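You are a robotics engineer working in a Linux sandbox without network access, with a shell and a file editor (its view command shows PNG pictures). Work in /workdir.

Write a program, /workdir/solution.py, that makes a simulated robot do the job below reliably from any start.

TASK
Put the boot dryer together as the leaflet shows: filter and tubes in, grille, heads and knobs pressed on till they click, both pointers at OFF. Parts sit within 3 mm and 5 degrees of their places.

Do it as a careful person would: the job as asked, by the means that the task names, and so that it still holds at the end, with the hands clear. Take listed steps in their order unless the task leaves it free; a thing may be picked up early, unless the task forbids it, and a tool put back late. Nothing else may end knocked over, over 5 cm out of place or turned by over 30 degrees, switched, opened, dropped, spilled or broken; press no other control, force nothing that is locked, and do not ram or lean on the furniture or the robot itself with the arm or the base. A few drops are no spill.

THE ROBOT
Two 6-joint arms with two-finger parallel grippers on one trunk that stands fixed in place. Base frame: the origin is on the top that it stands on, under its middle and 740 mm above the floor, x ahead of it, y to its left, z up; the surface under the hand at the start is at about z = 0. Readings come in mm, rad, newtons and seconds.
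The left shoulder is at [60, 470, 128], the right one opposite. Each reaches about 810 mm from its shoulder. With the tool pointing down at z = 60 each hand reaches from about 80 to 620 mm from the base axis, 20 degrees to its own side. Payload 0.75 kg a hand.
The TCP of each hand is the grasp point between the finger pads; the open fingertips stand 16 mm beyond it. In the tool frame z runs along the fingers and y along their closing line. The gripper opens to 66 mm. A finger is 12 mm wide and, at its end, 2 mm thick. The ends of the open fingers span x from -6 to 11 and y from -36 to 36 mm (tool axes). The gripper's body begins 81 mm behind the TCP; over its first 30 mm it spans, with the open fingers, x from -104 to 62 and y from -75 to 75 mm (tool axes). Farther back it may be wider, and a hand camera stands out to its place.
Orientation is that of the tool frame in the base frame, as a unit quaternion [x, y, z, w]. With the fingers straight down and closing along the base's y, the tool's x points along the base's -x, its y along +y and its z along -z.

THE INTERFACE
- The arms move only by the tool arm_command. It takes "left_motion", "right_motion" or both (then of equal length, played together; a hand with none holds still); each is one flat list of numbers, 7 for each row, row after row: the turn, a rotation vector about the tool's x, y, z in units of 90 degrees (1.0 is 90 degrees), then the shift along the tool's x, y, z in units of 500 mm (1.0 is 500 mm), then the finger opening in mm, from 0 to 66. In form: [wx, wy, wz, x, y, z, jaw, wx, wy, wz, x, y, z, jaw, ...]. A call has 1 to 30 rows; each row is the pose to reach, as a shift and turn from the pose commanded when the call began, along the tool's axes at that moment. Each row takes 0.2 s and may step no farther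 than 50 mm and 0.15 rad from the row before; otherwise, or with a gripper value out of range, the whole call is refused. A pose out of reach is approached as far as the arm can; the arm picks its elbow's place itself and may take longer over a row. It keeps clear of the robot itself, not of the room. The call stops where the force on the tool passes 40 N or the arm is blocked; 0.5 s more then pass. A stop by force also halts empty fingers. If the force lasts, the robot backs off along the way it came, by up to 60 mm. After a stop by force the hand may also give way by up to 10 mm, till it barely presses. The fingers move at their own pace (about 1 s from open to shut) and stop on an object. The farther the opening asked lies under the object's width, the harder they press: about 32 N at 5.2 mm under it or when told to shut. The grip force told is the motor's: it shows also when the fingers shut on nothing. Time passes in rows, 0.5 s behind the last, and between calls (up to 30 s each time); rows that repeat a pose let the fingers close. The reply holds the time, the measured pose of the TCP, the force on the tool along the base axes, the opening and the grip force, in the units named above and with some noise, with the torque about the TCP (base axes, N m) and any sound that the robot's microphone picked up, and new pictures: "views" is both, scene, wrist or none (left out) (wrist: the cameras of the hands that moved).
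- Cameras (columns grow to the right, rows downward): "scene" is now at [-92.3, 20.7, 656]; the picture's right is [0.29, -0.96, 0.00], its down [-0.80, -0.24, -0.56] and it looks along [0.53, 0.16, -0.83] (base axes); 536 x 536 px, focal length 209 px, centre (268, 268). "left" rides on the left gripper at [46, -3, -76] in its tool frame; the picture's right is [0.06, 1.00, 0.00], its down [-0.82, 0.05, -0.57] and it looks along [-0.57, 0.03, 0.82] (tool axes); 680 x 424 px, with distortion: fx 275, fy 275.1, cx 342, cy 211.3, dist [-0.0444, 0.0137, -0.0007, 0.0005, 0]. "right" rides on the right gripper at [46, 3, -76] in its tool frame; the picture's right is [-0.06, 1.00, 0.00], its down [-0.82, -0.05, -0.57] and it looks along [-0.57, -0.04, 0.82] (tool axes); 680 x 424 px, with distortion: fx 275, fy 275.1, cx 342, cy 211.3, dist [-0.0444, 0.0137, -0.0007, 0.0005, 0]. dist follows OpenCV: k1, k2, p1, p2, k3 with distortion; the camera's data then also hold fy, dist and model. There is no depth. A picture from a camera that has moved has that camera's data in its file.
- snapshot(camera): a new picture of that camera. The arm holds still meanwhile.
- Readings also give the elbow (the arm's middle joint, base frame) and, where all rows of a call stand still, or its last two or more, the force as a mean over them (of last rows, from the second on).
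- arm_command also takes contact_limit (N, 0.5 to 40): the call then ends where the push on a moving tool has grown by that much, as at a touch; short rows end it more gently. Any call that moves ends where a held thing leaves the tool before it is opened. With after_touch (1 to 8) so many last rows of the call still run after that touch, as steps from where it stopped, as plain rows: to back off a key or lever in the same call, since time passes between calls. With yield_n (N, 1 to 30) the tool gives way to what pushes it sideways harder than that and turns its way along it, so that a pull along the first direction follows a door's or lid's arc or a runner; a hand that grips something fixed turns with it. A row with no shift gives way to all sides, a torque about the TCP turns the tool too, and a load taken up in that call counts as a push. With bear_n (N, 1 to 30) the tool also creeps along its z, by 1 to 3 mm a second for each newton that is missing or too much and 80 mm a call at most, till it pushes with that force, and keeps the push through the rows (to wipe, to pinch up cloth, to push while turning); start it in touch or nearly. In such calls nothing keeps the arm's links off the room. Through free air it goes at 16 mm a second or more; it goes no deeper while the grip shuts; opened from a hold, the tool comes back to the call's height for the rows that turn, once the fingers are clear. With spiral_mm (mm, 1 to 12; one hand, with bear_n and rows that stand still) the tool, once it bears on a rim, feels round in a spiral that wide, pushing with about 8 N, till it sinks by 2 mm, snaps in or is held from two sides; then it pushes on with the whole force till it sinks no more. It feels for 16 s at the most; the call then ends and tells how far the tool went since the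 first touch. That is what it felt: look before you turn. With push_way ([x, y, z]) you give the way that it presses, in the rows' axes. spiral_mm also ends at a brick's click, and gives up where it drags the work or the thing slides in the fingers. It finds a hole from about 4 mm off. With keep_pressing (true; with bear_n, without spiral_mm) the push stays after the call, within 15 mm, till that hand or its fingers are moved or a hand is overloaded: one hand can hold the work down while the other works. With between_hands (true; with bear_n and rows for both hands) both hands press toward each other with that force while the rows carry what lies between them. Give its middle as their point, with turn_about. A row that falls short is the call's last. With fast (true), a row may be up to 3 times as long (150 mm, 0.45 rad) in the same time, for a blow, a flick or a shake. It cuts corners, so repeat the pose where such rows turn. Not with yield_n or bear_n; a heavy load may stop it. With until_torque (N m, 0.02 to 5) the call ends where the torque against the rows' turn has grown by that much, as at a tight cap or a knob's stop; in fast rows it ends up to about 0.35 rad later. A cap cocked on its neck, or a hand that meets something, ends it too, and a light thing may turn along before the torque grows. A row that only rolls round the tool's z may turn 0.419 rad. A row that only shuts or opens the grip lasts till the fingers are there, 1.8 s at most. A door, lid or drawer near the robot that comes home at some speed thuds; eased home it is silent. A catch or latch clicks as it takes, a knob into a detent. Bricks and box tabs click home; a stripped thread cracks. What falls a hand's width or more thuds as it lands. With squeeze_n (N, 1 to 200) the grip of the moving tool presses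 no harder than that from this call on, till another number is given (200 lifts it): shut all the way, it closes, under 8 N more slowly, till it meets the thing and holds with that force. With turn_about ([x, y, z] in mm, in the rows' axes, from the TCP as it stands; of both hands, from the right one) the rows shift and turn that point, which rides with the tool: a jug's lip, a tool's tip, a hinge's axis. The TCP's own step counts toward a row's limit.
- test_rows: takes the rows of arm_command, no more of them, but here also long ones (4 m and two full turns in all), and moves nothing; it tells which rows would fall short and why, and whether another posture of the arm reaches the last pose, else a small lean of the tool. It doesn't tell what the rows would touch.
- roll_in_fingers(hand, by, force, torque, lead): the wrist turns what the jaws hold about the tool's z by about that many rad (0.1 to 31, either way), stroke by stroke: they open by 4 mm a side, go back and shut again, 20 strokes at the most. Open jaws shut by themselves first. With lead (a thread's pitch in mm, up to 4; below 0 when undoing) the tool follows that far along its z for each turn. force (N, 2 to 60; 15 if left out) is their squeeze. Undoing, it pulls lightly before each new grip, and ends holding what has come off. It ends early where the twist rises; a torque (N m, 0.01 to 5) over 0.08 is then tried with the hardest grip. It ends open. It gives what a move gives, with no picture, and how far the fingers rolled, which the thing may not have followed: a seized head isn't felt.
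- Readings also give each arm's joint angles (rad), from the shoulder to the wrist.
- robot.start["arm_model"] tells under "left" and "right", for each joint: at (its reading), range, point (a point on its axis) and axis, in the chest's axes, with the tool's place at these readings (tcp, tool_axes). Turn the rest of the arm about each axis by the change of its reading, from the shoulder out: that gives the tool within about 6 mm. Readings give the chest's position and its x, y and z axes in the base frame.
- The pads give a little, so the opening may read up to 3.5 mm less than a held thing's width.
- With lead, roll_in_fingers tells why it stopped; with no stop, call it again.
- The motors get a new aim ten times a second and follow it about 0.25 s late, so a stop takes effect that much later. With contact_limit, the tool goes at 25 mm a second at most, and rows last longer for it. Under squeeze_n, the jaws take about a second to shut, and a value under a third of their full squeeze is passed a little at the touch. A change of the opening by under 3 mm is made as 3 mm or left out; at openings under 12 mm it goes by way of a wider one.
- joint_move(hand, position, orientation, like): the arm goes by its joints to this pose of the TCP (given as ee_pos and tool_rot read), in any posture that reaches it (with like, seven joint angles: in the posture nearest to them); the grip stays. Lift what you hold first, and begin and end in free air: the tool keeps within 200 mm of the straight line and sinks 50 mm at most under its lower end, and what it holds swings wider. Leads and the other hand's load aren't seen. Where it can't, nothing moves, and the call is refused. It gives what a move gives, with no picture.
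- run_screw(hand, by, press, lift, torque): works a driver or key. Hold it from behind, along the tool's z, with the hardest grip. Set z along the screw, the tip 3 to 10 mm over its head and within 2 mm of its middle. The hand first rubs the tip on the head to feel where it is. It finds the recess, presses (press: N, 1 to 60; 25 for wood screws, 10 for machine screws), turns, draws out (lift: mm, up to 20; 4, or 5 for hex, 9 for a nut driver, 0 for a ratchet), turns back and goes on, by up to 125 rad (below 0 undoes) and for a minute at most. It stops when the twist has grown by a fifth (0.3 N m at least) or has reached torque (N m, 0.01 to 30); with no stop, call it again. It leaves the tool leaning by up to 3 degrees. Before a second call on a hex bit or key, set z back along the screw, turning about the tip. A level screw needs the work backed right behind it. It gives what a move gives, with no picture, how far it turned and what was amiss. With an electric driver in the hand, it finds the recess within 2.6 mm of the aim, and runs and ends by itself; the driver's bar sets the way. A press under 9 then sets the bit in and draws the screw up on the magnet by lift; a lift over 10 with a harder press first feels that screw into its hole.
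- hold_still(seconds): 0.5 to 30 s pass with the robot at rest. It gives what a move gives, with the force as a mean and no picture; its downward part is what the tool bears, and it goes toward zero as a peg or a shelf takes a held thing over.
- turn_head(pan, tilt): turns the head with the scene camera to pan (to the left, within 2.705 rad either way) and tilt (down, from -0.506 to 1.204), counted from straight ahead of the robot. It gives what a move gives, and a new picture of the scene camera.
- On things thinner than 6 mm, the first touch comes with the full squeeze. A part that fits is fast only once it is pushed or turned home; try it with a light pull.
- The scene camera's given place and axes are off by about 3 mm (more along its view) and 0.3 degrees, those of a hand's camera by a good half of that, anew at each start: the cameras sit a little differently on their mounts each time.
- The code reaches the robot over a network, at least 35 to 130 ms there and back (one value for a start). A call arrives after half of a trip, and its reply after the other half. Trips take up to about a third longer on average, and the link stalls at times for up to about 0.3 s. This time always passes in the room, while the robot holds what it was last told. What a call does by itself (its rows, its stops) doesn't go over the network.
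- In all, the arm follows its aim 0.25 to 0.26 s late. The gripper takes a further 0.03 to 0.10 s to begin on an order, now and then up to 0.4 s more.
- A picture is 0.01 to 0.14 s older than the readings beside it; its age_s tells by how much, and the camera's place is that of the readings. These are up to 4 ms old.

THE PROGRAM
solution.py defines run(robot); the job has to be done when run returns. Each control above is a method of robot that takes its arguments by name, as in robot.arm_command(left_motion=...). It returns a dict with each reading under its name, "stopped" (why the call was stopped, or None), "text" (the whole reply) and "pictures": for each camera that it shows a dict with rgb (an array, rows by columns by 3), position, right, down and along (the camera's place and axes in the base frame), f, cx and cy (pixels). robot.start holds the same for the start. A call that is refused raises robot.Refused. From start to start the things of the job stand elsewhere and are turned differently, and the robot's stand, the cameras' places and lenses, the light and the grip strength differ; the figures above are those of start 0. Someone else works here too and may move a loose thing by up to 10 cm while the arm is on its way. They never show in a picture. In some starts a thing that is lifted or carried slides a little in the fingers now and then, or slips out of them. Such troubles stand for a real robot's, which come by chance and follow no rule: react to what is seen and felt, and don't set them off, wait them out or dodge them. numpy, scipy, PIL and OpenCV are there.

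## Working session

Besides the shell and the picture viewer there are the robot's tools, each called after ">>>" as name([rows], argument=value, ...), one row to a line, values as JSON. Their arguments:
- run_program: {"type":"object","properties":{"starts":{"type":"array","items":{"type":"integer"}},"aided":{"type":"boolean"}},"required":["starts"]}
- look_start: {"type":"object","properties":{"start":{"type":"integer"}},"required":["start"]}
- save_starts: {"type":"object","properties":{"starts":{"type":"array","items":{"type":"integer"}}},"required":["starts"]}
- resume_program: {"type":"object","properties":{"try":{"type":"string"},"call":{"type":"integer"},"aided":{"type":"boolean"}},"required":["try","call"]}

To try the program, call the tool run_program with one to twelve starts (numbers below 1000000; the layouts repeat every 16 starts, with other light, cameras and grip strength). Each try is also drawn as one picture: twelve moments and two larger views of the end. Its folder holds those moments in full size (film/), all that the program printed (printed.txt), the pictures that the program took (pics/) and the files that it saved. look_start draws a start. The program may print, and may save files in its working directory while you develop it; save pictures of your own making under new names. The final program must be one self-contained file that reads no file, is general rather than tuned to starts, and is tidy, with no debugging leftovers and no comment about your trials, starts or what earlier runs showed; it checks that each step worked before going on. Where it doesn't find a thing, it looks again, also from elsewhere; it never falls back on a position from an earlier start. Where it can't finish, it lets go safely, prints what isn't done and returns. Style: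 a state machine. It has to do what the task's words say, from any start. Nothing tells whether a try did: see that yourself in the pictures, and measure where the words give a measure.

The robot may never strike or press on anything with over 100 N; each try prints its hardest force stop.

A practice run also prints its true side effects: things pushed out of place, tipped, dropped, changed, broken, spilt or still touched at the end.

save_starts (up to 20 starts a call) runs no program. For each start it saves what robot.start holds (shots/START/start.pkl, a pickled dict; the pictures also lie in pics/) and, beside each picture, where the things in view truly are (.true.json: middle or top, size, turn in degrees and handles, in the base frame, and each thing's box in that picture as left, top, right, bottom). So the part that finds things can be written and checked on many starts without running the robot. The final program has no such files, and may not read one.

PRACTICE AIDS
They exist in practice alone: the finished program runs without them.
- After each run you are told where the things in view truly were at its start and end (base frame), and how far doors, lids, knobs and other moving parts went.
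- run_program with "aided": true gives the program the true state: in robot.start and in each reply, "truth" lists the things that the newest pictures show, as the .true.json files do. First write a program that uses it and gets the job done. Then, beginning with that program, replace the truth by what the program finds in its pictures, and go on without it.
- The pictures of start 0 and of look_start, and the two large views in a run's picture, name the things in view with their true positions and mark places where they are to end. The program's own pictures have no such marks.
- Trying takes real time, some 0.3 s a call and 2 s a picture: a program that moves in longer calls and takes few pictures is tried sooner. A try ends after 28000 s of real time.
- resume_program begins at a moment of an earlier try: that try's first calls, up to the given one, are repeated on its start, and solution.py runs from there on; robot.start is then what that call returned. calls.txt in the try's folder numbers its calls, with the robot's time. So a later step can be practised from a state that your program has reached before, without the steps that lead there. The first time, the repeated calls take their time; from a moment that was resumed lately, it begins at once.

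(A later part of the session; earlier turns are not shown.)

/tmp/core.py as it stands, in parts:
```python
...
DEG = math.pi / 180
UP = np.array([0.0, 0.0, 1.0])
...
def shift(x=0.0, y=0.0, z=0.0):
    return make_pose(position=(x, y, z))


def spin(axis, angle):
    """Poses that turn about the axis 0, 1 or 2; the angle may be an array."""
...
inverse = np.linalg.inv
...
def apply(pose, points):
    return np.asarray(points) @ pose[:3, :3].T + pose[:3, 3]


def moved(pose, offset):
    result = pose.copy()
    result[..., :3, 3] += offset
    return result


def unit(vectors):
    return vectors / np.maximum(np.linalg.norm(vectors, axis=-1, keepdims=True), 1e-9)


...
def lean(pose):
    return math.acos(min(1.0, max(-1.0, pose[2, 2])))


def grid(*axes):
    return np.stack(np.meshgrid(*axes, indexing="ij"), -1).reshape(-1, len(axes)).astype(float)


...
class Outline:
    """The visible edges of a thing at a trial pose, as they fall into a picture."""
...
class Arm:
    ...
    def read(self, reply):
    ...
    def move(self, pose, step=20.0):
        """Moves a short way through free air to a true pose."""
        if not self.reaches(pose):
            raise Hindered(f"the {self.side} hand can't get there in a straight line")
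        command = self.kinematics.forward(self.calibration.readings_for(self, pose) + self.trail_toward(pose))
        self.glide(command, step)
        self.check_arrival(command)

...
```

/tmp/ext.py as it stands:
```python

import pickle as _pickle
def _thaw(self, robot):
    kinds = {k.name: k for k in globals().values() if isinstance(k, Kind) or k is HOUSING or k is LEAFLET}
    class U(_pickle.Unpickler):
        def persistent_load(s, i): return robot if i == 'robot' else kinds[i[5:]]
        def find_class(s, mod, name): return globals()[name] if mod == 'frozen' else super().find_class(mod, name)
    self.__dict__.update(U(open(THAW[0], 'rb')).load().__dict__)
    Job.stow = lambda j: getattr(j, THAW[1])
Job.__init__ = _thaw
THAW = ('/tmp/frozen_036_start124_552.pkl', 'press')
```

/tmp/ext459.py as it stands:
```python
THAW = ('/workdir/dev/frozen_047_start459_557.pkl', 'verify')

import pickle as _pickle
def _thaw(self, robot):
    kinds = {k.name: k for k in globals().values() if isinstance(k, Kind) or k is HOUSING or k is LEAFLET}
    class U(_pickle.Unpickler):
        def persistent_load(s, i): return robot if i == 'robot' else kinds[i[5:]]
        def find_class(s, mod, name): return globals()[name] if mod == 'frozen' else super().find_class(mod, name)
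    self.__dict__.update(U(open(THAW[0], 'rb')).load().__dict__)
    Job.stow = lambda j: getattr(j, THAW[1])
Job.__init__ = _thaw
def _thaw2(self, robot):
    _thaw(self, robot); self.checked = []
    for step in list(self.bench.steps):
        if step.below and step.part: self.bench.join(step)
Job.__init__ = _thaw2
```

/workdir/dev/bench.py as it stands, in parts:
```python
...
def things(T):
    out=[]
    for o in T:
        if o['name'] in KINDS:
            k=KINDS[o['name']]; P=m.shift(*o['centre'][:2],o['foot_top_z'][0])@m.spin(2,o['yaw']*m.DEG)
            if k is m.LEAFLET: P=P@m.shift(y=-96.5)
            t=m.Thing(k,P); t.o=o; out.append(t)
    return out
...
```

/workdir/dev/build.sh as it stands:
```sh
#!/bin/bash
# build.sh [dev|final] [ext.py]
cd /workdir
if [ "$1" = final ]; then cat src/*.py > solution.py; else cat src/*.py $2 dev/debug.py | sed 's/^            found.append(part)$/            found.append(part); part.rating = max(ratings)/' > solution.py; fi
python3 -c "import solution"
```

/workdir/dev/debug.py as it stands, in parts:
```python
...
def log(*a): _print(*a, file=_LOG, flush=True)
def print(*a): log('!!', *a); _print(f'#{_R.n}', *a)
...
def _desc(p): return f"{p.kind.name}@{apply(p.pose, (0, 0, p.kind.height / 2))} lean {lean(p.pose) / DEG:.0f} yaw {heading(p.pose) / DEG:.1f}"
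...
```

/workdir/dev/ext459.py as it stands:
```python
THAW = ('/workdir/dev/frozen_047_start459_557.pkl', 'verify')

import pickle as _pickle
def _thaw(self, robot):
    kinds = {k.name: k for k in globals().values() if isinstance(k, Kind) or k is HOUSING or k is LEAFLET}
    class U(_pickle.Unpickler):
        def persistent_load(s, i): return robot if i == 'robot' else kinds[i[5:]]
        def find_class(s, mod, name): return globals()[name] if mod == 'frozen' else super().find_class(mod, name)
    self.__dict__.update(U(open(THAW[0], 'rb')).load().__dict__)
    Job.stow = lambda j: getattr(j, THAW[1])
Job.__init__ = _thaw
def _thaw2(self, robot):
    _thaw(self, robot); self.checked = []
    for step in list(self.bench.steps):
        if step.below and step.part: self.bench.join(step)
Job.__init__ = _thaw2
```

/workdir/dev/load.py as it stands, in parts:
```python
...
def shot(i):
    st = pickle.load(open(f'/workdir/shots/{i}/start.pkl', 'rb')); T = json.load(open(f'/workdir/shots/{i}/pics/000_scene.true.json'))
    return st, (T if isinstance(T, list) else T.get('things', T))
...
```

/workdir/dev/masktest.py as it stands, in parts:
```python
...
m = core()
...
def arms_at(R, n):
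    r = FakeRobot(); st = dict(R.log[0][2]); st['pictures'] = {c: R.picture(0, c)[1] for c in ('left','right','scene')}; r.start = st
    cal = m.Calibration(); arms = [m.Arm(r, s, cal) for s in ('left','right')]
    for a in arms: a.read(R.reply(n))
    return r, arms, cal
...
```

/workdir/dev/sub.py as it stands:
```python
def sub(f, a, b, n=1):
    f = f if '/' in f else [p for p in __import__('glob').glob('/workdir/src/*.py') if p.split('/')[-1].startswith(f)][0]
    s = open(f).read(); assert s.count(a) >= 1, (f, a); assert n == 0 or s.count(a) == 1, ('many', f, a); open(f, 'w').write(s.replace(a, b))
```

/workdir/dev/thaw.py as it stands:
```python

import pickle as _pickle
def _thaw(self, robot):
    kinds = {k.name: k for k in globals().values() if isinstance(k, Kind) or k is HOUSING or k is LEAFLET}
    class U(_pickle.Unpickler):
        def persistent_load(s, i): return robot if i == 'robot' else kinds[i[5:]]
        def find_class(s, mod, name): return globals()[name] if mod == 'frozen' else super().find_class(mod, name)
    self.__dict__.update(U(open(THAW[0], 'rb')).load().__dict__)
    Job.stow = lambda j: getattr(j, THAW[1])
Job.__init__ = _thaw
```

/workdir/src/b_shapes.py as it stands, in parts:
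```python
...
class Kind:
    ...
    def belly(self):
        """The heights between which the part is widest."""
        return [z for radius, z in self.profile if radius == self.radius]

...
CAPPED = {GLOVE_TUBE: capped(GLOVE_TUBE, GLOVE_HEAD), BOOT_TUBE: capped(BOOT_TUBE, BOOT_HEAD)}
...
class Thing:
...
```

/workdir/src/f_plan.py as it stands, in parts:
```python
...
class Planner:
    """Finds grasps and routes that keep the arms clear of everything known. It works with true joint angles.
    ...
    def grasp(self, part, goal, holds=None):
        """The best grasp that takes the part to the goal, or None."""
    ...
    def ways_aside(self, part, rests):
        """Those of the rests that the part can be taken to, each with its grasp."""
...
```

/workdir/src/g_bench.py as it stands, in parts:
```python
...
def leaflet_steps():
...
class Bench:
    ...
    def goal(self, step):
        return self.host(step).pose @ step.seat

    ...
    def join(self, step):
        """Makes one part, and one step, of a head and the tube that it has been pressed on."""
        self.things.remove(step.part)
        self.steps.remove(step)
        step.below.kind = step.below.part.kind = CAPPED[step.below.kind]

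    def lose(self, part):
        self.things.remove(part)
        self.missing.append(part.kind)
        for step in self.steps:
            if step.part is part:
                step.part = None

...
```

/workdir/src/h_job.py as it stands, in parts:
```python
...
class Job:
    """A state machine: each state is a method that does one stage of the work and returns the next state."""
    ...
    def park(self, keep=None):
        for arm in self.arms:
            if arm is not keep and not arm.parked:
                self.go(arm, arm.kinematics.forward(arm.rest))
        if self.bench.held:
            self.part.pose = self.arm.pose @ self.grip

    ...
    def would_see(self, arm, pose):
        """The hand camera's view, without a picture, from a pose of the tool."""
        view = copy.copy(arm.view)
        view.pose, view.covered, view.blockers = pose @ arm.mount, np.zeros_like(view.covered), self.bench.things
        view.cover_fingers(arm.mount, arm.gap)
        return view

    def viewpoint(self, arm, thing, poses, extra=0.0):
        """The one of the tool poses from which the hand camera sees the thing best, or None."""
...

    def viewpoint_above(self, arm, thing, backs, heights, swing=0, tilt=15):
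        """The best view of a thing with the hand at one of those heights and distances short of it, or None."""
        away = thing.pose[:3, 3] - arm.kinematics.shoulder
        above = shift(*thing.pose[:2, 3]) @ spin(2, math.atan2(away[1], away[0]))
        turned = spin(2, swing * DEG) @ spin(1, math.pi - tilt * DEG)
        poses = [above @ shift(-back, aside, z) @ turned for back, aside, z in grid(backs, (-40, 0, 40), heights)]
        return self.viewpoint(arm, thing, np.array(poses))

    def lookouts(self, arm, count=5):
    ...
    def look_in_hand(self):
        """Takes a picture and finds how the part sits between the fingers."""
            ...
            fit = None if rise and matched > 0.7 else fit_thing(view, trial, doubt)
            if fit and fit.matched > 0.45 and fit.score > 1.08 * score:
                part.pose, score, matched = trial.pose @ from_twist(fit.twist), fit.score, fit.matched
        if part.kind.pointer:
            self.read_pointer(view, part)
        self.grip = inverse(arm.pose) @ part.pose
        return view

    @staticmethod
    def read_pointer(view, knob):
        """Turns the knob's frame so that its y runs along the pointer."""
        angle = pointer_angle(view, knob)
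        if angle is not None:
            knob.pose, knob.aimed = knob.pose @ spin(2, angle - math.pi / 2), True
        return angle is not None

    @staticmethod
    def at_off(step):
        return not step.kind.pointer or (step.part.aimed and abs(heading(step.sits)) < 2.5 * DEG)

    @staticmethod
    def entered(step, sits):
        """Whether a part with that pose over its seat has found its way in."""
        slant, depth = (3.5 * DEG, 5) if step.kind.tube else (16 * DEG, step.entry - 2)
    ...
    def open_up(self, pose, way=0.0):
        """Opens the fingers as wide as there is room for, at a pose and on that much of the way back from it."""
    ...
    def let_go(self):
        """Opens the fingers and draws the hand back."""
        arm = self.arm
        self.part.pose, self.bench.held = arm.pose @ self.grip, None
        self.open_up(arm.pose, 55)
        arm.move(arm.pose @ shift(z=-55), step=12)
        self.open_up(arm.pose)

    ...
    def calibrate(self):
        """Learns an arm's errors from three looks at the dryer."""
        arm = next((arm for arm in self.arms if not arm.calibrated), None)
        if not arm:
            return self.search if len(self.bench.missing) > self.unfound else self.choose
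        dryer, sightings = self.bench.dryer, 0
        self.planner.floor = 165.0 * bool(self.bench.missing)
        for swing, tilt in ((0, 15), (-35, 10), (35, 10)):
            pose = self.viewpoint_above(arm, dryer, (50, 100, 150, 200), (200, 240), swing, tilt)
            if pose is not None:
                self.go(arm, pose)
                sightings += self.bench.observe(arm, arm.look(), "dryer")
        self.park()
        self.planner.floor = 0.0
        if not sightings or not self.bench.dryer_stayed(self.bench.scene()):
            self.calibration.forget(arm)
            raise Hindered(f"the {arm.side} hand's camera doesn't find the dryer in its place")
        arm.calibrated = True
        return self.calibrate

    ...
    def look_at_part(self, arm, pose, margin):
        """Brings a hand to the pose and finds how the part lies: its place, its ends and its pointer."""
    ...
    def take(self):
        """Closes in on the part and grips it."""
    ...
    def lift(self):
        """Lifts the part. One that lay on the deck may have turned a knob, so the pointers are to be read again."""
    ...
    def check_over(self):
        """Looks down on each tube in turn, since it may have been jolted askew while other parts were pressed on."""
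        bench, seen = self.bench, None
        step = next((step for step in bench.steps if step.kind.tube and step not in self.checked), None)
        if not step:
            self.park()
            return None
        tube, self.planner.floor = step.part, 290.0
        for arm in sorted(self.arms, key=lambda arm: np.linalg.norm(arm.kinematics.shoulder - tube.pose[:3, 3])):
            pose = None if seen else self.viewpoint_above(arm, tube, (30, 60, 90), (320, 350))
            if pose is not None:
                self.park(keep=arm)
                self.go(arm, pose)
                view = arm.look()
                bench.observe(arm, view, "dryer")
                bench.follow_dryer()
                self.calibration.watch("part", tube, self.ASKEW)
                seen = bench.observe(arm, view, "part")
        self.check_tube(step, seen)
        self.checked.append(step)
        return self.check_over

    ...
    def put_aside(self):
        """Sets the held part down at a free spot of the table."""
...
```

```bash
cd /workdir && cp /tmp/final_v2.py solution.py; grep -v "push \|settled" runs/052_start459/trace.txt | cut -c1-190
```

```text
#0 t=0 cpu=0 VERIFY
   #1 fit dryer base: m=0.73 n=125 s=0.34 d=[-0.5  0.6 -0.3] [ 0.1 -0.1  0. ]
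   #1 fit boot head: m=0.87 n=141 s=0.48 d=[-0.3  1.  -0.2] [-0.1  0.4  0. ]
   RESULT boot head@[469.  -23.7 241. ] lean 0 yaw -75.5 rel [ 0.3 -0.7 -0.2] survey turn -168.0 
#1 t=0 cpu=1 SURVEY
   #4 fit-scene dryer base: m=0.90 n=266 s=0.50 d=[-0.7  1.4  0. ] [-0.   0.   0.1]
#4 t=850.4 cpu=1 CALIBRATE
#4 t=850.4 cpu=1 CHOOSE
#4 t=850.4 cpu=1 CHECK_OVER
   #6 fit dryer base: m=0.83 n=174 s=0.51 d=[0.8 0.9 0.3] [ 0.1 -0.1 -0. ]
   #6 fit glove tube with its head: m=0.94 n=200 s=0.54 d=[ 0.9  0.7 10.1] [ 6.4 -6.9 -0. ]
   CHECK True glove tube with its head@[450.7 158.3 145.5] lean 10 yaw -15.9 rel [-0.6  1.  10. ] lean 9.6
!! check_over: the glove tube with its head stands askew
#6 t=855.0 cpu=1 RECOVER
#8 t=858.0 cpu=1 SURVEY
   #10 fit-scene dryer base: m=0.90 n=260 s=0.49 d=[-0.9  1.4  0. ] [-0.   0.   0.1]
#10 t=862.3 cpu=2 CALIBRATE
#10 t=862.3 cpu=2 CHOOSE
#10 t=862.3 cpu=2 APPROACH left glove tube with its head@[450.7 158.3 145.5] lean 10 yaw -15.9 tilt 20 aside=False
   #12 fit glove tube with its head: m=0.92 n=199 s=0.54 d=[0.2 0.5 1.2] [-0.4 -0.1  0. ]
   #13 fit-scene dryer base: m=0.90 n=261 s=0.49 d=[-1.   1.4  0. ] [-0.   0.   0.1]
#13 t=867.8 cpu=2 TAKE
   #15 fit glove tube with its head: m=0.91 n=198 s=0.54 d=[-0.1  0.2  0.3] [ 0. -0. -0.]
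#19 t=874.9 cpu=2 LIFT
   #21 fit glove tube with its head: m=0.86 n=164 s=0.49 d=[ 3.3 -0.8 -0.1] [ 0.  -1.5  0. ]
   #21 fit glove tube with its head: m=0.86 n=164 s=0.49 d=[ 3.3 -0.8 -0.1] [ 0.  -1.5  0. ]
   pads in part [  0.6   0.8 117.6] gap 40.5 glove tube with its head@[450.8 159.5 190.1] lean 11 yaw -15.8 
#21 t=876.3 cpu=2 CARRY
   #23 fit glove tube with its head: m=0.82 n=164 s=0.47 d=[-0.1  0.  -0.1] [0.  0.1 0. ]
   #23 fit glove tube with its head: m=0.82 n=164 s=0.47 d=[-0.1  0.  -0.1] [0.  0.1 0. ]
   pads in part [  0.6   0.9 117.7] gap 40.5 glove tube with its head@[459.7 162.4 181.4] lean 0 yaw -39.3 
   #23 fit dryer base: m=0.78 n=215 s=0.46 d=[-0.2  0.5  0.8] [ 0.1 -0.1  0. ]
#23 t=878.9 cpu=3 ALIGN
   #26 fit glove tube with its head: m=0.83 n=164 s=0.47 d=[-0.1  0.   0. ] [ 0.  0. -0.]
   #26 fit glove tube with its head: m=0.83 n=164 s=0.47 d=[-0.1  0.   0. ] [0. 0. 0.]
   pads in part [  0.6   0.9 117.6] gap 40.5 glove tube with its head@[458.3 162.7 165.9] lean 0 yaw -39.7 
   #26 fit dryer base: m=0.78 n=209 s=0.44 d=[-0.3  0.  -0.1] [0. 0. 0.]
#32 t=888.1 cpu=3 PRESS
   #47 fit glove tube with its head: m=0.75 n=165 s=0.46 d=[-1.2 -0.4  0. ] [-0.2  0.6 -0. ]
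   #47 fit glove tube with its head: m=0.75 n=165 s=0.46 d=[-1.2 -0.4  0. ] [-0.3  0.6 -0. ]
   pads in part [  0.5   0.9 117.6] gap 40.5 glove tube with its head@[460.7 163.4 136.8] lean 0 yaw -39.2 
   #47 fit dryer base: m=0.80 n=161 s=0.48 d=[-0.2  0.3  0.1] [0. 0. 0.]
#47 t=903.2 cpu=4 STROKE
#53 t=912.5 cpu=4 VERIFY
   #54 fit dryer base: m=0.81 n=145 s=0.49 d=[ 0.2 -0.3 -0. ] [-0. -0. -0.]
   #54 fit glove tube with its head: m=0.93 n=169 s=0.52 d=[-1.3 -0.3 -0.7] [0.2 1.  0. ]
   RESULT glove tube with its head@[459.7 163.2 135.8] lean 1 yaw -39.4 rel [-0.4 -1.2 -0.7] survey turn 60.0 
#54 t=912.5 cpu=4 SURVEY
   #56 fit-scene dryer base: m=0.92 n=278 s=0.52 d=[-0.6  1.2  0. ] [-0.   0.   0.1]
#56 t=917.9 cpu=4 CALIBRATE
#56 t=917.9 cpu=4 CHOOSE
#56 t=917.9 cpu=4 CHECK_OVER
   #58 fit dryer base: m=0.81 n=181 s=0.44 d=[-1.  -1.1  0.8] [-0.   0.2  0.1]
   #58 fit glove tube with its head: m=0.88 n=167 s=0.48 d=[ 0.2 -0.2 -2.9] [-0.   0.7  0. ]
   CHECK True glove tube with its head@[420.  -80.3 133.2] lean 1 yaw 56.5 rel [-0.1  0.3 -2.9] lean 0.5
#58 t=923.4 cpu=4 CHECK_OVER
   #61 fit dryer base: m=0.74 n=247 s=0.49 d=[0.9 0.  0.3] [ 0.  -0.1 -0.1]
   #61 fit boot tube with its head: m=0.97 n=212 s=0.64 d=[-1.  -0.4 -0.3] [0.1 0.4 0. ]
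   CHECK True boot tube with its head@[488.4  93.3 165.6] lean 0 yaw -27.5 rel [ 0.  -1.1 -0.3] lean 0.4
#61 t=935.4 cpu=5 CHECK_OVER
   CHECK None boot tube with its head@[469.1 -24.6 165.7] lean 0 yaw 92.5 rel [-0.  -0.1 -0. ] lean 0.2
#61 t=935.4 cpu=5 CHECK_OVER
!! The boot dryer is put together.
```

```bash
cd /workdir && python3 - <<'E'
import sys; sys.path.insert(0,'dev')
from sub import sub
sub('h_', """    def viewpoint_above(self, arm, thing, backs, heights, swing=0, tilt=15):
        \"\"\"The best view of a thing with the hand at one of those heights and distances short of it, or None.\"\"\"
        away = thing.pose[:3, 3] - arm.kinematics.shoulder
        above = shift(*thing.pose[:2, 3]) @ spin(2, math.atan2(away[1], away[0]))
        turned = spin(2, swing * DEG) @ spin(1, math.pi - tilt * DEG)
        poses = [above @ shift(-back, aside, z) @ turned for back, aside, z in grid(backs, (-40, 0, 40), heights)]
        return self.viewpoint(arm, thing, np.array(poses))
""", """    def viewpoint_above(self, arm, thing, backs, heights, tilts, swing=0):
        \"\"\"The best view of a thing with the hand at those distances short of it, heights and tilts, or None.\"\"\"
        away = thing.pose[:3, 3] - arm.kinematics.shoulder
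        above = shift(*thing.pose[:2, 3]) @ spin(2, math.atan2(away[1], away[0]))
        poses = [above @ shift(-back, aside, z) @ spin(2, swing * DEG) @ spin(1, math.pi - tilt * DEG)
                 for back, aside, z, tilt in grid(backs, (-40, 0, 40), heights, tilts)]
        return self.viewpoint(arm, thing, np.array(poses))
""")
sub('h_', "(50, 100, 150, 200), (200, 240), swing, tilt)", "(50, 100, 150, 200), (200, 240), [tilt], swing)")
sub('h_', "(30, 60, 90), (320, 350))", "(30, 60, 100, 150), (315, 350), (10, 25, 40))")
E
cat > dev/checktest.py <<'E'
import sys; sys.path.insert(0,'/workdir/dev')
from showtest import *
R = Run('047_start459'); r, arms, cal = arms_at(R, 560)
j = m.Job(r); rng = np.random.default_rng(1); out = []; import time; t0 = time.time()
for a, b in zip(j.arms, arms): a.q, a.gap = a.rest, 66
for i in range(48):
    st, T = shot(i % 16); d = next(t for t in T if t['name'] == 'dryer base')
    dx, dy = (0, 0) if i < 16 else rng.uniform(-70, 70, 2)
    b = j.bench; b.things.clear(); b.dryer = m.Thing(m.HOUSING, m.shift(d['centre'][0] + dx, d['centre'][1] + dy) @ m.spin(2, d['yaw'] * m.DEG)); b.things.append(b.dryer)
    if d['centre'][0] > 300: b.things.append(m.Thing(m.LEAFLET, m.shift(max(d['centre'][0] + 125, d['centre'][0] + dx + 100), d['centre'][1]) @ m.spin(2, -np.pi / 2)))
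    stacks = [m.Thing(m.CAPPED[s.kind], b.dryer.pose @ s.seat) for s in m.leaflet_steps() if s.kind.tube]; b.things += stacks
    j.planner.floor = 290; row = []
    for tube in stacks:
        for arm in sorted(j.arms, key=lambda arm: np.linalg.norm(arm.kinematics.shoulder - tube.pose[:3, 3])):
            pose = j.viewpoint_above(arm, tube, (30, 60, 100, 150), (315, 350), (10, 25, 40))
            if pose is not None: break
        if pose is None: row.append('NONE'); continue
        v = j.would_see(arm, pose); ray = v.pose[:3, 3] - m.apply(tube.pose, m.UP * (tube.kind.height - 23))
        route = j.planner.route(arm, pose, 66)
        row.append(f"{arm.side[0]} el{np.degrees(np.arcsin(m.unit(ray)[2])):.0f} n{len(m.Outline(v, tube, tube.pose).pixels)} d{len(m.Outline(v, b.dryer, b.dryer.pose).pixels)} r{route and len(route)}")
    if i < 16 or 'NONE' in str(row) or 'rNone' in str(row): print(i, b.dryer.pose[:2, 3].round(), ' | '.join(row))
print(time.time() - t0)
E
python3 dev/checktest.py
```

```text
0 [438.  13.] l el39 n177 d317 r1 | r el40 n177 d306 r1 | l el41 n212 d259 r1 | r el42 n199 d242 r1
1 [260.  55.] l el39 n178 d200 r1 | r el40 n178 d184 r1 | l el30 n217 d101 r1 | r el30 n217 d122 r1
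2 [441.  57.] l el39 n178 d317 r1 | r el40 n178 d313 r1 | l el41 n212 d260 r1 | l el30 n217 d102 r1
3 [409.  42.] l el39 n177 d316 r1 | r el40 n178 d309 r1 | l el41 n212 d259 r1 | r el42 n199 d243 r1
4 [432.  11.] l el39 n178 d310 r1 | r el40 n178 d310 r1 | l el42 n199 d247 r1 | r el35 n215 d354 r1
5 [407.   2.] r el40 n178 d219 r1 | l el39 n178 d206 r1 | r el30 n217 d153 r1 | l el30 n217 d182 r1
6 [431.  46.] l el39 n178 d319 r1 | r el40 n177 d309 r1 | l el41 n213 d259 r1 | r el35 n195 d281 r1
7 [253.  66.] l el39 n178 d245 r1 | r el40 n177 d157 r1 | l el30 n217 d146 r1 | r el30 n217 d113 r1
8 [372. 100.] l el39 n178 d314 r1 | r el40 n177 d307 r1 | l el49 n204 d177 r1 | l el30 n217 d106 r1
9 [427.  27.] l el39 n178 d299 r1 | r el40 n178 d289 r1 | l el34 n217 d362 r1 | r el42 n196 d229 r1
10 [361.  88.] l el39 n177 d314 r1 | r el40 n177 d288 r1 | l el41 n213 d264 r1 | l el30 n217 d101 r1
11 [435.  41.] l el39 n178 d286 r1 | r el40 n177 d285 r1 | l el34 n217 d364 r1 | r el42 n195 d229 r1
12 [403.  96.] l el39 n178 d295 r1 | r el40 n177 d284 r1 | l el34 n217 d366 r1 | l el30 n217 d87 r1
13 [431.  14.] l el39 n178 d315 r1 | r el40 n178 d312 r1 | l el41 n203 d264 r1 | r el41 n205 d258 r1
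14 [400. 113.] l el39 n178 d302 r1 | r el40 n178 d290 r1 | l el34 n217 d365 r1 | l el30 n217 d87 r1
15 [412.  18.] l el39 n178 d315 r1 | r el40 n177 d308 r1 | l el49 n203 d174 r1 | r el42 n199 d242 r1
34.672829389572144
```

```bash
cd /workdir && python3 - <<'E'
import sys; sys.path.insert(0,'dev')
from sub import sub
sub('h_', """    def viewpoint_above(self, arm, thing, backs, heights, tilts, swing=0):
        \"\"\"The best view of a thing with the hand at those distances short of it, heights and tilts, or None.\"\"\"
        away = thing.pose[:3, 3] - arm.kinematics.shoulder
        above = shift(*thing.pose[:2, 3]) @ spin(2, math.atan2(away[1], away[0]))
        poses = [above @ shift(-back, aside, z) @ spin(2, swing * DEG) @ spin(1, math.pi - tilt * DEG)
                 for back, aside, z, tilt in grid(backs, (-40, 0, 40), heights, tilts)]
        return self.viewpoint(arm, thing, np.array(poses))
""", """    @staticmethod
    def poses_above(arm, thing, backs, heights, tilts, swing=0):
        \"\"\"Tool poses that face a thing, at those distances short of it, heights and tilts.\"\"\"
        away = thing.pose[:3, 3] - arm.kinematics.shoulder
        above = shift(*thing.pose[:2, 3]) @ spin(2, math.atan2(away[1], away[0]))
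        return np.array([above @ shift(-back, aside, z) @ spin(2, swing * DEG) @ spin(1, math.pi - tilt * DEG)
                         for back, aside, z, tilt in grid(backs, (-40, 0, 40), heights, tilts)])
""")
sub('h_', """            pose = self.viewpoint_above(arm, dryer, (50, 100, 150, 200), (200, 240), [tilt], swing)
""", """            poses = self.poses_above(arm, dryer, (50, 100, 150, 200), (200, 240), [tilt], swing)
            pose = self.viewpoint(arm, dryer, poses)
""")
sub('h_', """            pose = None if seen else self.viewpoint_above(arm, tube, (30, 60, 100, 150), (315, 350), (10, 25, 40))
            if pose is not None:
""", """            poses = self.poses_above(arm, tube, (30, 60, 100, 150), (315, 350), (10, 25, 40))
            shallowness = np.linalg.norm((poses @ arm.mount - tube.pose)[:, :2, 3], axis=1) / 70
            pose = None if seen else self.viewpoint(arm, tube, poses, shallowness)
            if pose is not None:
""")
p='dev/checktest.py'; s=open(p).read()
s=s.replace("pose = j.viewpoint_above(arm, tube, (30, 60, 100, 150), (315, 350), (10, 25, 40))", "poses = j.poses_above(arm, tube, (30, 60, 100, 150), (315, 350), (10, 25, 40)); pose = j.viewpoint(arm, tube, poses, np.linalg.norm((poses @ arm.mount - tube.pose)[:, :2, 3], axis=1) / 70)")
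open(p,'w').write(s)
E
python3 dev/checktest.py | awk 'NR%2==0 || NR>16'
```

```text
1 [260.  55.] l el69 n150 d309 r1 | r el69 n151 d235 r1 | l el49 n205 d91 r1 | r el49 n205 d99 r1
3 [409.  42.] l el58 n167 d282 r1 | r el58 n166 d260 r1 | l el49 n205 d171 r1 | r el42 n199 d243 r1
5 [407.   2.] r el58 n166 d150 r1 | l el58 n166 d185 r1 | r el49 n205 d118 r1 | l el49 n205 d108 r1
7 [253.  66.] l el69 n150 d324 r1 | r el63 n162 d226 r1 | l el49 n205 d118 r1 | r el49 n206 d101 r1
9 [427.  27.] l el58 n166 d273 r1 | r el58 n166 d235 r1 | l el49 n205 d166 r1 | r el42 n196 d229 r1
11 [435.  41.] l el58 n166 d257 r1 | r el58 n167 d235 r1 | l el49 n205 d157 r1 | r el42 n195 d229 r1
13 [431.  14.] l el58 n166 d281 r1 | r el58 n166 d277 r1 | l el49 n203 d173 r1 | r el42 n199 d238 r1
15 [412.  18.] l el58 n166 d281 r1 | r el58 n167 d266 r1 | l el49 n203 d174 r1 | r el42 n199 d242 r1
34.12422013282776
```

```bash
cd /workdir && python3 - <<'E'
import sys; sys.path.insert(0,'dev')
from sub import sub
sub('f_', """        for tilt, arm, tips in itertools.product(tilts, self.arms, kind.grips):
""", """        grips = [tips for tips in kind.grips if not by_foot or kind.height - tips > kind.belly[0]]
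        for tilt, arm, tips in itertools.product(tilts, self.arms, grips):
""")
E
cat dev/ext459.py > /tmp/extA.py; cat >> /tmp/extA.py <<'E'
_PLAN = [(0, 'lie'), (2, 'lie')]
_check = Job.check_over
def check_over(self):
    tubes = [s for s in self.bench.steps if s.kind.tube]
    if not _PLAN or any(s not in self.checked for s in tubes): return _check(self)
    index, how = _PLAN.pop(0); step = tubes[index]; part = step.part
    self.planner.floor = 0.0; self.park(); step.part = None
    rests = [r for r in self.planner.rests(part) if (lean(r) > 1) == (how == 'lie')]
    grasp, self.aside = next(self.planner.ways_aside(part, rests))
    self.part, self.step, self.arm, self.tool = part, step, grasp.arm, grasp.tool
    log('TEST: lay aside', part.kind.name, (self.aside @ part.kind.middle)[:3, 3], self.aside[:3, 2])
    self.open_up(part.pose @ self.tool, Planner.STANDOFF)
    self.look_at_part(self.arm, part.pose @ self.tool @ shift(z=-Planner.STANDOFF), margin=15)
    self.take(); self.lift(); self.put_aside()
    self.park(); self.bench.lose(part); self.unfound = 0
    return self.survey
Job.check_over = check_over
E
dev/build.sh dev /tmp/extA.py
```

```text
(no output)
```

>>> resume_program(try="047_start459", call=557)

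```text
start 459: the program ran to its end; ended at 1415 s after 279 calls; force stops 0; side effects: none; picture: runs/053_start459/film.png
truly, at the start (base frame, mm): dryer base middle [435.0, 41.0, 44.0], turned -100.0 degrees; air filter middle [257.0, 196.0, 11.0], turned -16.0 degrees; boot tube middle [486.0, 402.0, 83.0], turned -114.0 degrees; boot tube middle [397.0, 272.0, 83.0], turned -14.0 degrees; glove tube middle [332.0, 343.0, 55.0], turned -9.0 degrees; glove tube middle [268.0, 310.0, 55.0], turned -44.0 degrees; filter grille middle [264.0, 108.0, 14.0], turned -76.0 degrees; heat knob middle [272.0, -133.0, 11.0], turned -27.0 degrees; timer knob middle [171.0, -140.0, 11.0], turned 95.0 degrees; boot head middle [164.0, 160.0, 25.0], turned -172.0 degrees; boot head middle [88.0, 272.0, 25.0], turned -77.0 degrees; glove head middle [127.0, -63.0, 23.0], turned -115.0 degrees; glove head middle [197.0, -31.0, 23.0], turned -84.0 degrees; leaflet middle [669.0, 61.0, 133.0], turned -89.0 degrees
truly, at the end (base frame, mm): dryer base middle [435.0, 41.0, 44.0], turned -100.0 degrees; air filter middle [399.0, 47.0, 77.0], turned 4.0 degrees; boot tube middle [489.0, 92.0, 149.0], turned -151.0 degrees; boot tube middle [469.0, -25.0, 149.0], turned 74.0 degrees; glove tube middle [419.0, -82.0, 121.0], turned 47.0 degrees; glove tube middle [460.0, 162.0, 121.0], turned 179.0 degrees; filter grille middle [399.0, 47.0, 80.0], turned -66.0 degrees; heat knob middle [401.0, 116.0, 77.0], turned -100.0 degrees; timer knob middle [378.0, -18.0, 77.0], turned -99.0 degrees; boot head middle [469.0, -25.0, 240.0], turned 112.0 degrees; boot head middle [489.0, 92.0, 240.0], turned 53.0 degrees; glove head middle [419.0, -82.0,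 183.0], turned -121.0 degrees; glove head middle [460.0, 162.0, 183.0], turned -168.0 degrees
#6 check_over: the glove tube with its head stands askew
#279 The boot dryer is put together.
calls 279 cpu 48
```

```bash
cd /workdir && cp /tmp/final_v2.py solution.py; cp /tmp/extA.py dev/extA.py; sed -n '/TEST/,$p' runs/053_start459/trace.txt | grep -v "push \|settled\|fit dryer\|fit-scene\|CALIBRATE\|CHOOSE" | cut -c1-170 | awk '!(/fit/ && prev==$1) {print} {prev=$1}' | head -110
```

```text
TEST: lay aside glove tube with its head [310. 330.  21.] [1. 0. 0.]
   #72 fit glove tube with its head: m=0.91 n=164 s=0.52 d=[0.6 0.  0.6] [0.  0.2 0. ]
#72 t=964.0 cpu=6 TAKE
   #74 fit glove tube with its head: m=0.91 n=162 s=0.49 d=[-0.4 -0.1  0.6] [0. 0. 0.]
#79 t=971.9 cpu=6 LIFT
   #81 fit glove tube with its head: m=0.92 n=88 s=0.49 d=[0.4 1.5 0.2] [1.2 0.  0. ]
   pads in part [  0.2   0.9 121.2] gap 40.2 glove tube with its head@[458.7 163.  177.8] lean 1 yaw -39.1 
#81 t=973.3 cpu=6 PUT_ASIDE
   #84 fit glove tube with its head: m=0.98 n=89 s=0.52 d=[ 0.6  0.1 -0. ] [ 0.2 -0.3  0. ]
   pads in part [  0.2   1.2 121.2] gap 40.2 glove tube with its head@[311.7 329.9  64.3] lean 90 yaw 89.0 
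   lost glove tube with its head@[310. 330.  21.] lean 90 yaw 0.0
#93 t=996.4 cpu=7 SURVEY
#94 t=996.4 cpu=7 SEARCH
   #123 search ['glove tube with its head'] 1.15
   #123 search ['glove tube with its head'] 0.95 
      glove tube with its head@[308.  329.6  21. ] lean 90 yaw 0.4 r=1.10
#123 t=1081.3 cpu=18 APPROACH left glove tube with its head@[308.  329.6  21. ] lean 90 yaw 0.4 tilt 50 aside=False
   #125 fit glove tube with its head: m=0.64 n=160 s=0.33 d=[ 0.9  0.4 -2.5] [ 0.3 -0.4 -0. ]
#126 t=1094.3 cpu=18 TAKE
   #128 fit glove tube with its head: m=0.62 n=160 s=0.29 d=[ 1.5 -0.3 -0.3] [-0.1 -0.5 -0. ]
#133 t=1102.1 cpu=18 LIFT
   #135 fit glove tube with its head: m=0.95 n=114 s=0.47 d=[3.7 1.7 1.1] [ 1.3 -3.2 -0. ]
   pads in part [  2.8   1.1 121.2] gap 40.2 glove tube with its head@[305.5 329.3  62. ] lean 87 yaw 3.5 
#135 t=1103.5 cpu=18 CARRY
   #137 fit glove tube with its head: m=0.94 n=112 s=0.56 d=[0.9 0.  0. ] [-0.  -0.4  0. ]
   pads in part [  2.9   1.  121.1] gap 40.2 glove tube with its head@[459.1 165.9 180.7] lean 1 yaw -63.5 
#137 t=1110.7 cpu=19 ALIGN
   #140 fit glove tube with its head: m=0.94 n=112 s=0.55 d=[ 0. -0. -0.] [-0. -0. -0.]
   pads in part [  2.9   1.  121.1] gap 40.2 glove tube with its head@[458.7 162.  172.1] lean 0 yaw -63.8 
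#142 t=1115.5 cpu=19 PRESS
   #155 fit glove tube with its head: m=0.99 n=115 s=0.60 d=[-3.5  0.3 -0.3] [ 0.2  2.  -0. ]
   pads in part [  2.1   1.1 121.6] gap 40.2 glove tube with its head@[459.8 164.5 137.2] lean 1 yaw -63.0 
#155 t=1128.4 cpu=19 STROKE
#161 t=1137.7 cpu=19 VERIFY
   #162 fit glove tube with its head: m=0.91 n=171 s=0.54 d=[-1.7 -0.1  0.2] [-0.3  0.6  0. ]
   RESULT glove tube with its head@[460.2 164.  136.7] lean 1 yaw -63.5 rel [-1.2 -1.   0.1] survey turn 36.0 
#162 t=1137.7 cpu=19 SURVEY
#164 t=1142.8 cpu=19 CHECK_OVER
   #166 fit glove tube with its head: m=0.88 n=165 s=0.46 d=[-0.9  0.3 -2.2] [ 0.1  0.9 -0. ]
   CHECK True glove tube with its head@[419.3 -80.9 133.8] lean 1 yaw 56.5 rel [ 0.7 -0.6 -2.2] lean 0.8
#166 t=1148.7 cpu=20 CHECK_OVER
   #169 fit boot tube with its head: m=0.95 n=205 s=0.62 d=[-1.2  0.1 -0.4] [0.2 0.6 0. ]
   CHECK True boot tube with its head@[488.9  93.1 165.5] lean 1 yaw -27.6 rel [-0.5 -1.1 -0.4] lean 0.6
#169 t=1160.1 cpu=21 CHECK_OVER
   #172 fit boot tube with its head: m=0.95 n=196 s=0.51 d=[-0.1  0.8 -0.5] [ 0.3  0.5 -0. ]
   CHECK True boot tube with its head@[469.  -24.2 165.1] lean 0 yaw 92.4 rel [ 0.3 -0.8 -0.6] lean 0.5
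#172 t=1172.0 cpu=21 CHECK_OVER
TEST: lay aside boot tube with its head [220.  90.  27.] [1. 0. 0.]
   #176 fit boot tube with its head: m=0.88 n=170 s=0.46 d=[-0.7  1.9  1. ] [0.3 0.2 0. ]
#176 t=1186.9 cpu=21 TAKE
   #178 fit boot tube with its head: m=0.89 n=167 s=0.50 d=[-0.4 -0.4 -0.1] [-0.   0.1  0. ]
#183 t=1194.8 cpu=21 LIFT
   #185 fit boot tube with its head: m=0.90 n=130 s=0.38 d=[0.3 1.7 0.8] [0.4 0.6 0. ]
   pads in part [ -1.8  -0.2 175.4] gap 51.9 boot tube with its head@[488.7  92.7 205.2] lean 2 yaw -27.7 
#185 t=1196.3 cpu=22 PUT_ASIDE
   #188 fit boot tube with its head: m=0.90 n=130 s=0.41 d=[-0.1 -0.3 -0.1] [-0.1  0.1 -0. ]
   pads in part [ -1.8  -0.2 175.4] gap 51.9 boot tube with its head@[221.7  89.1  71.5] lean 90 yaw -89.4 
   lost boot tube with its head@[220.  90.  27.] lean 90 yaw 0.0
#198 t=1223.0 cpu=22 SURVEY
#199 t=1223.0 cpu=22 SEARCH
   #228 search ['boot tube with its head'] 1.15
   #228 search ['boot tube with its head'] 0.95 
      boot tube with its head@[217.   93.2  27. ] lean 90 yaw 1.4 r=1.04
#228 t=1311.0 cpu=45 APPROACH left boot tube with its head@[217.   93.2  27. ] lean 90 yaw 1.4 tilt 90 aside=False
   #231 fit boot tube with its head: m=0.68 n=168 s=0.35 d=[1.4 3.7 0.2] [ 1.2 -0.4  0. ]
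#232 t=1338.9 cpu=45 TAKE
   #234 fit boot tube with its head: m=0.72 n=166 s=0.33 d=[1.5 0.1 0.2] [ 0.  -0.5 -0. ]
#238 t=1345.5 cpu=45 LIFT
   #240 fit boot tube with its head: m=0.89 n=131 s=0.38 d=[ 6.8 -0.1  1.3] [ 0.3 -2.1  0. ]
   pads in part [  0.3   1.  175.6] gap 51.3 boot tube with its head@[216.9  95.8  61.7] lean 88 yaw 20.5 
#240 t=1346.9 cpu=45 CARRY
   #243 fit boot tube with its head: m=0.83 n=131 s=0.38 d=[0.3 0.4 0.1] [ 0.1 -0.1  0. ]
   pads in part [  0.3   1.  175.6] gap 51.3 boot tube with its head@[488.2  92.7 201.3] lean 1 yaw 8.4 
#244 t=1356.4 cpu=46 ALIGN
   #247 fit boot tube with its head: m=0.82 n=131 s=0.40 d=[-0.  -0.1  0. ] [-0.  0. -0.]
   pads in part [  0.3   1.  175.6] gap 51.3 boot tube with its head@[487.9  93.8 201.9] lean 1 yaw 8.3 
#251 t=1363.6 cpu=46 PRESS
   #261 fit boot tube with its head: m=0.92 n=131 s=0.46 d=[-0.3  0.2  0. ] [ 0.1  0.1 -0. ]
   pads in part [  0.4   1.  175.6] gap 51.3 boot tube with its head@[488.3  93.8 166.6] lean 1 yaw 8.4 
#261 t=1373.2 cpu=47 STROKE
#267 t=1381.8 cpu=47 VERIFY
   #268 fit boot tube with its head: m=0.89 n=180 s=0.53 d=[0.9 0.6 0.4] [ 0.  -0.3  0. ]
   RESULT boot tube with its head@[489.1  93.9 166.2] lean 0 yaw 8.5 rel [-0.5  0.4  0.3] survey turn 108.0 
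#268 t=1381.8 cpu=47 SURVEY
#271 t=1390.6 cpu=47 CHECK_OVER
   #273 fit glove tube with its head: m=0.97 n=168 s=0.60 d=[-0.9 -0.4 -2. ] [-0.3  0.8  0. ]
   CHECK True glove tube with its head@[460.4 162.8 134.5] lean 1 yaw -63.5 rel [-0.5 -0.8 -2. ] lean 0.8
#273 t=1395.7 cpu=48 CHECK_OVER
   #276 fit glove tube with its head: m=0.91 n=165 s=0.49 d=[-0.3  0.1 -3.1] [ 0.1  1.  -0. ]
   CHECK True glove tube with its head@[419.6 -80.8 133. ] lean 1 yaw 56.4 rel [ 0.2 -0.2 -3.1] lean 0.8
#276 t=1406.4 cpu=48 CHECK_OVER
   #278 fit boot tube with its head: m=0.95 n=196 s=0.52 d=[-0.1  0.8 -0.9] [ 0.4  0.6 -0. ]
   CHECK True boot tube with its head@[469.  -24.1 164.8] lean 1 yaw 92.4 rel [ 0.2 -0.7 -0.9] lean 0.5
#278 t=1408.3 cpu=48 CHECK_OVER
!! The boot dryer is put together.
```

```bash
cd /workdir && python3 - <<'E'
import sys; sys.path.insert(0,'dev')
from sub import sub
sub('d_', """One that stands or lies flat can only slide and swing.\"\"\"
    free = 1.0 if abs(math.sin(2 * lean(part.pose))) > 0.1 else 0.12
""", """An even one that stands or lies flat can only slide and swing.\"\"\"
    free = 1.0 if abs(math.sin(2 * lean(part.pose))) > 0.1 or part.kind in CAPPED.values() else 0.12
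""")
E
python3 dev/freeze.py 047_start459 378 choose; ls /tmp/frozen_047*; cat > /tmp/extB.py <<'E'
THAW = ('/tmp/frozen_047_start459_378.pkl', 'choose')
E
cat dev/thaw.py >> /tmp/extB.py; cat >> /tmp/extB.py <<'E'
def _thaw2(self, robot):
    _thaw(self, robot); self.checked = []
Job.__init__ = _thaw2
_PLAN = [(0, 0, 10, 11), (1, 1, -8, 7)]
_choose = Job.choose
def choose(self):
    if not _PLAN: return _choose(self)
    index, axis, angle, rise = _PLAN.pop(0); step = [s for s in self.bench.steps if s.kind.tube][index]; part = step.part
    grasp = self.planner.grasp(part, part.pose); goal = self.bench.goal(step)
    self.part, self.step, self.arm, self.tool, self.aside = part, step, grasp.arm, grasp.tool, None
    arm = self.arm; step.part = None
    self.open_up(part.pose @ self.tool, Planner.STANDOFF)
    self.look_at_part(arm, part.pose @ self.tool @ shift(z=-Planner.STANDOFF), margin=15)
    self.take(); pose = arm.pose
    pivot = goal @ shift(z=17)
    arm.move(moved(pose, rise * UP)); arm.move(pivot @ spin(axis, angle * DEG) @ inverse(pivot) @ moved(pose, (rise + 1) * UP), step=4)
    self.look_in_hand(); log('TEST: wedged', _desc(part))
    self.let_go(); step.part = part
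    return self.survey
Job.choose = choose
E
dev/build.sh dev /tmp/extB.py
```

```text
/tmp/frozen_047_start459_378.pkl
/tmp/frozen_047_start459_557.pkl
```

>>> resume_program(try="047_start459", call=378)

```text
start 459: the program ran to its end; ended at 1416 s after 418 calls; force stops 0; side effects: none; picture: runs/054_start459/film.png
truly, at the start (base frame, mm): dryer base middle [435.0, 41.0, 44.0], turned -100.0 degrees; air filter middle [257.0, 196.0, 11.0], turned -16.0 degrees; boot tube middle [486.0, 402.0, 83.0], turned -114.0 degrees; boot tube middle [397.0, 272.0, 83.0], turned -14.0 degrees; glove tube middle [332.0, 343.0, 55.0], turned -9.0 degrees; glove tube middle [268.0, 310.0, 55.0], turned -44.0 degrees; filter grille middle [264.0, 108.0, 14.0], turned -76.0 degrees; heat knob middle [272.0, -133.0, 11.0], turned -27.0 degrees; timer knob middle [171.0, -140.0, 11.0], turned 95.0 degrees; boot head middle [164.0, 160.0, 25.0], turned -172.0 degrees; boot head middle [88.0, 272.0, 25.0], turned -77.0 degrees; glove head middle [127.0, -63.0, 23.0], turned -115.0 degrees; glove head middle [197.0, -31.0, 23.0], turned -84.0 degrees; leaflet middle [669.0, 61.0, 133.0], turned -89.0 degrees
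truly, at the end (base frame, mm): dryer base middle [435.0, 41.0, 44.0], turned -100.0 degrees; boot tube middle [489.0, 92.0, 149.0], turned -141.0 degrees; boot tube middle [469.0, -25.0, 149.0], turned 74.0 degrees; glove tube middle [418.0, -82.0, 121.0], turned 48.0 degrees; glove tube middle [461.0, 162.0, 121.0], turned -92.0 degrees; filter grille middle [399.0, 47.0, 80.0], turned -66.0 degrees; heat knob middle [401.0, 116.0, 77.0], turned -100.0 degrees; timer knob middle [378.0, -18.0, 77.0], turned -99.0 degrees; boot head middle [469.0, -25.0, 240.0], turned 112.0 degrees; boot head middle [489.0, 92.0, 240.0], turned 62.0 degrees; glove head middle [418.0, -82.0, 184.0], turned -120.0 degrees; glove head middle [461.0, 162.0, 183.0], turned -2.0 degrees
#48 carry: the glove tube isn't where it was
#93 choose: no glove tube is to be seen
#121 choose: no glove tube is to be seen
#152 choose: no glove tube is to be seen
#418 The boot dryer is put together.
calls 418 cpu 66
```

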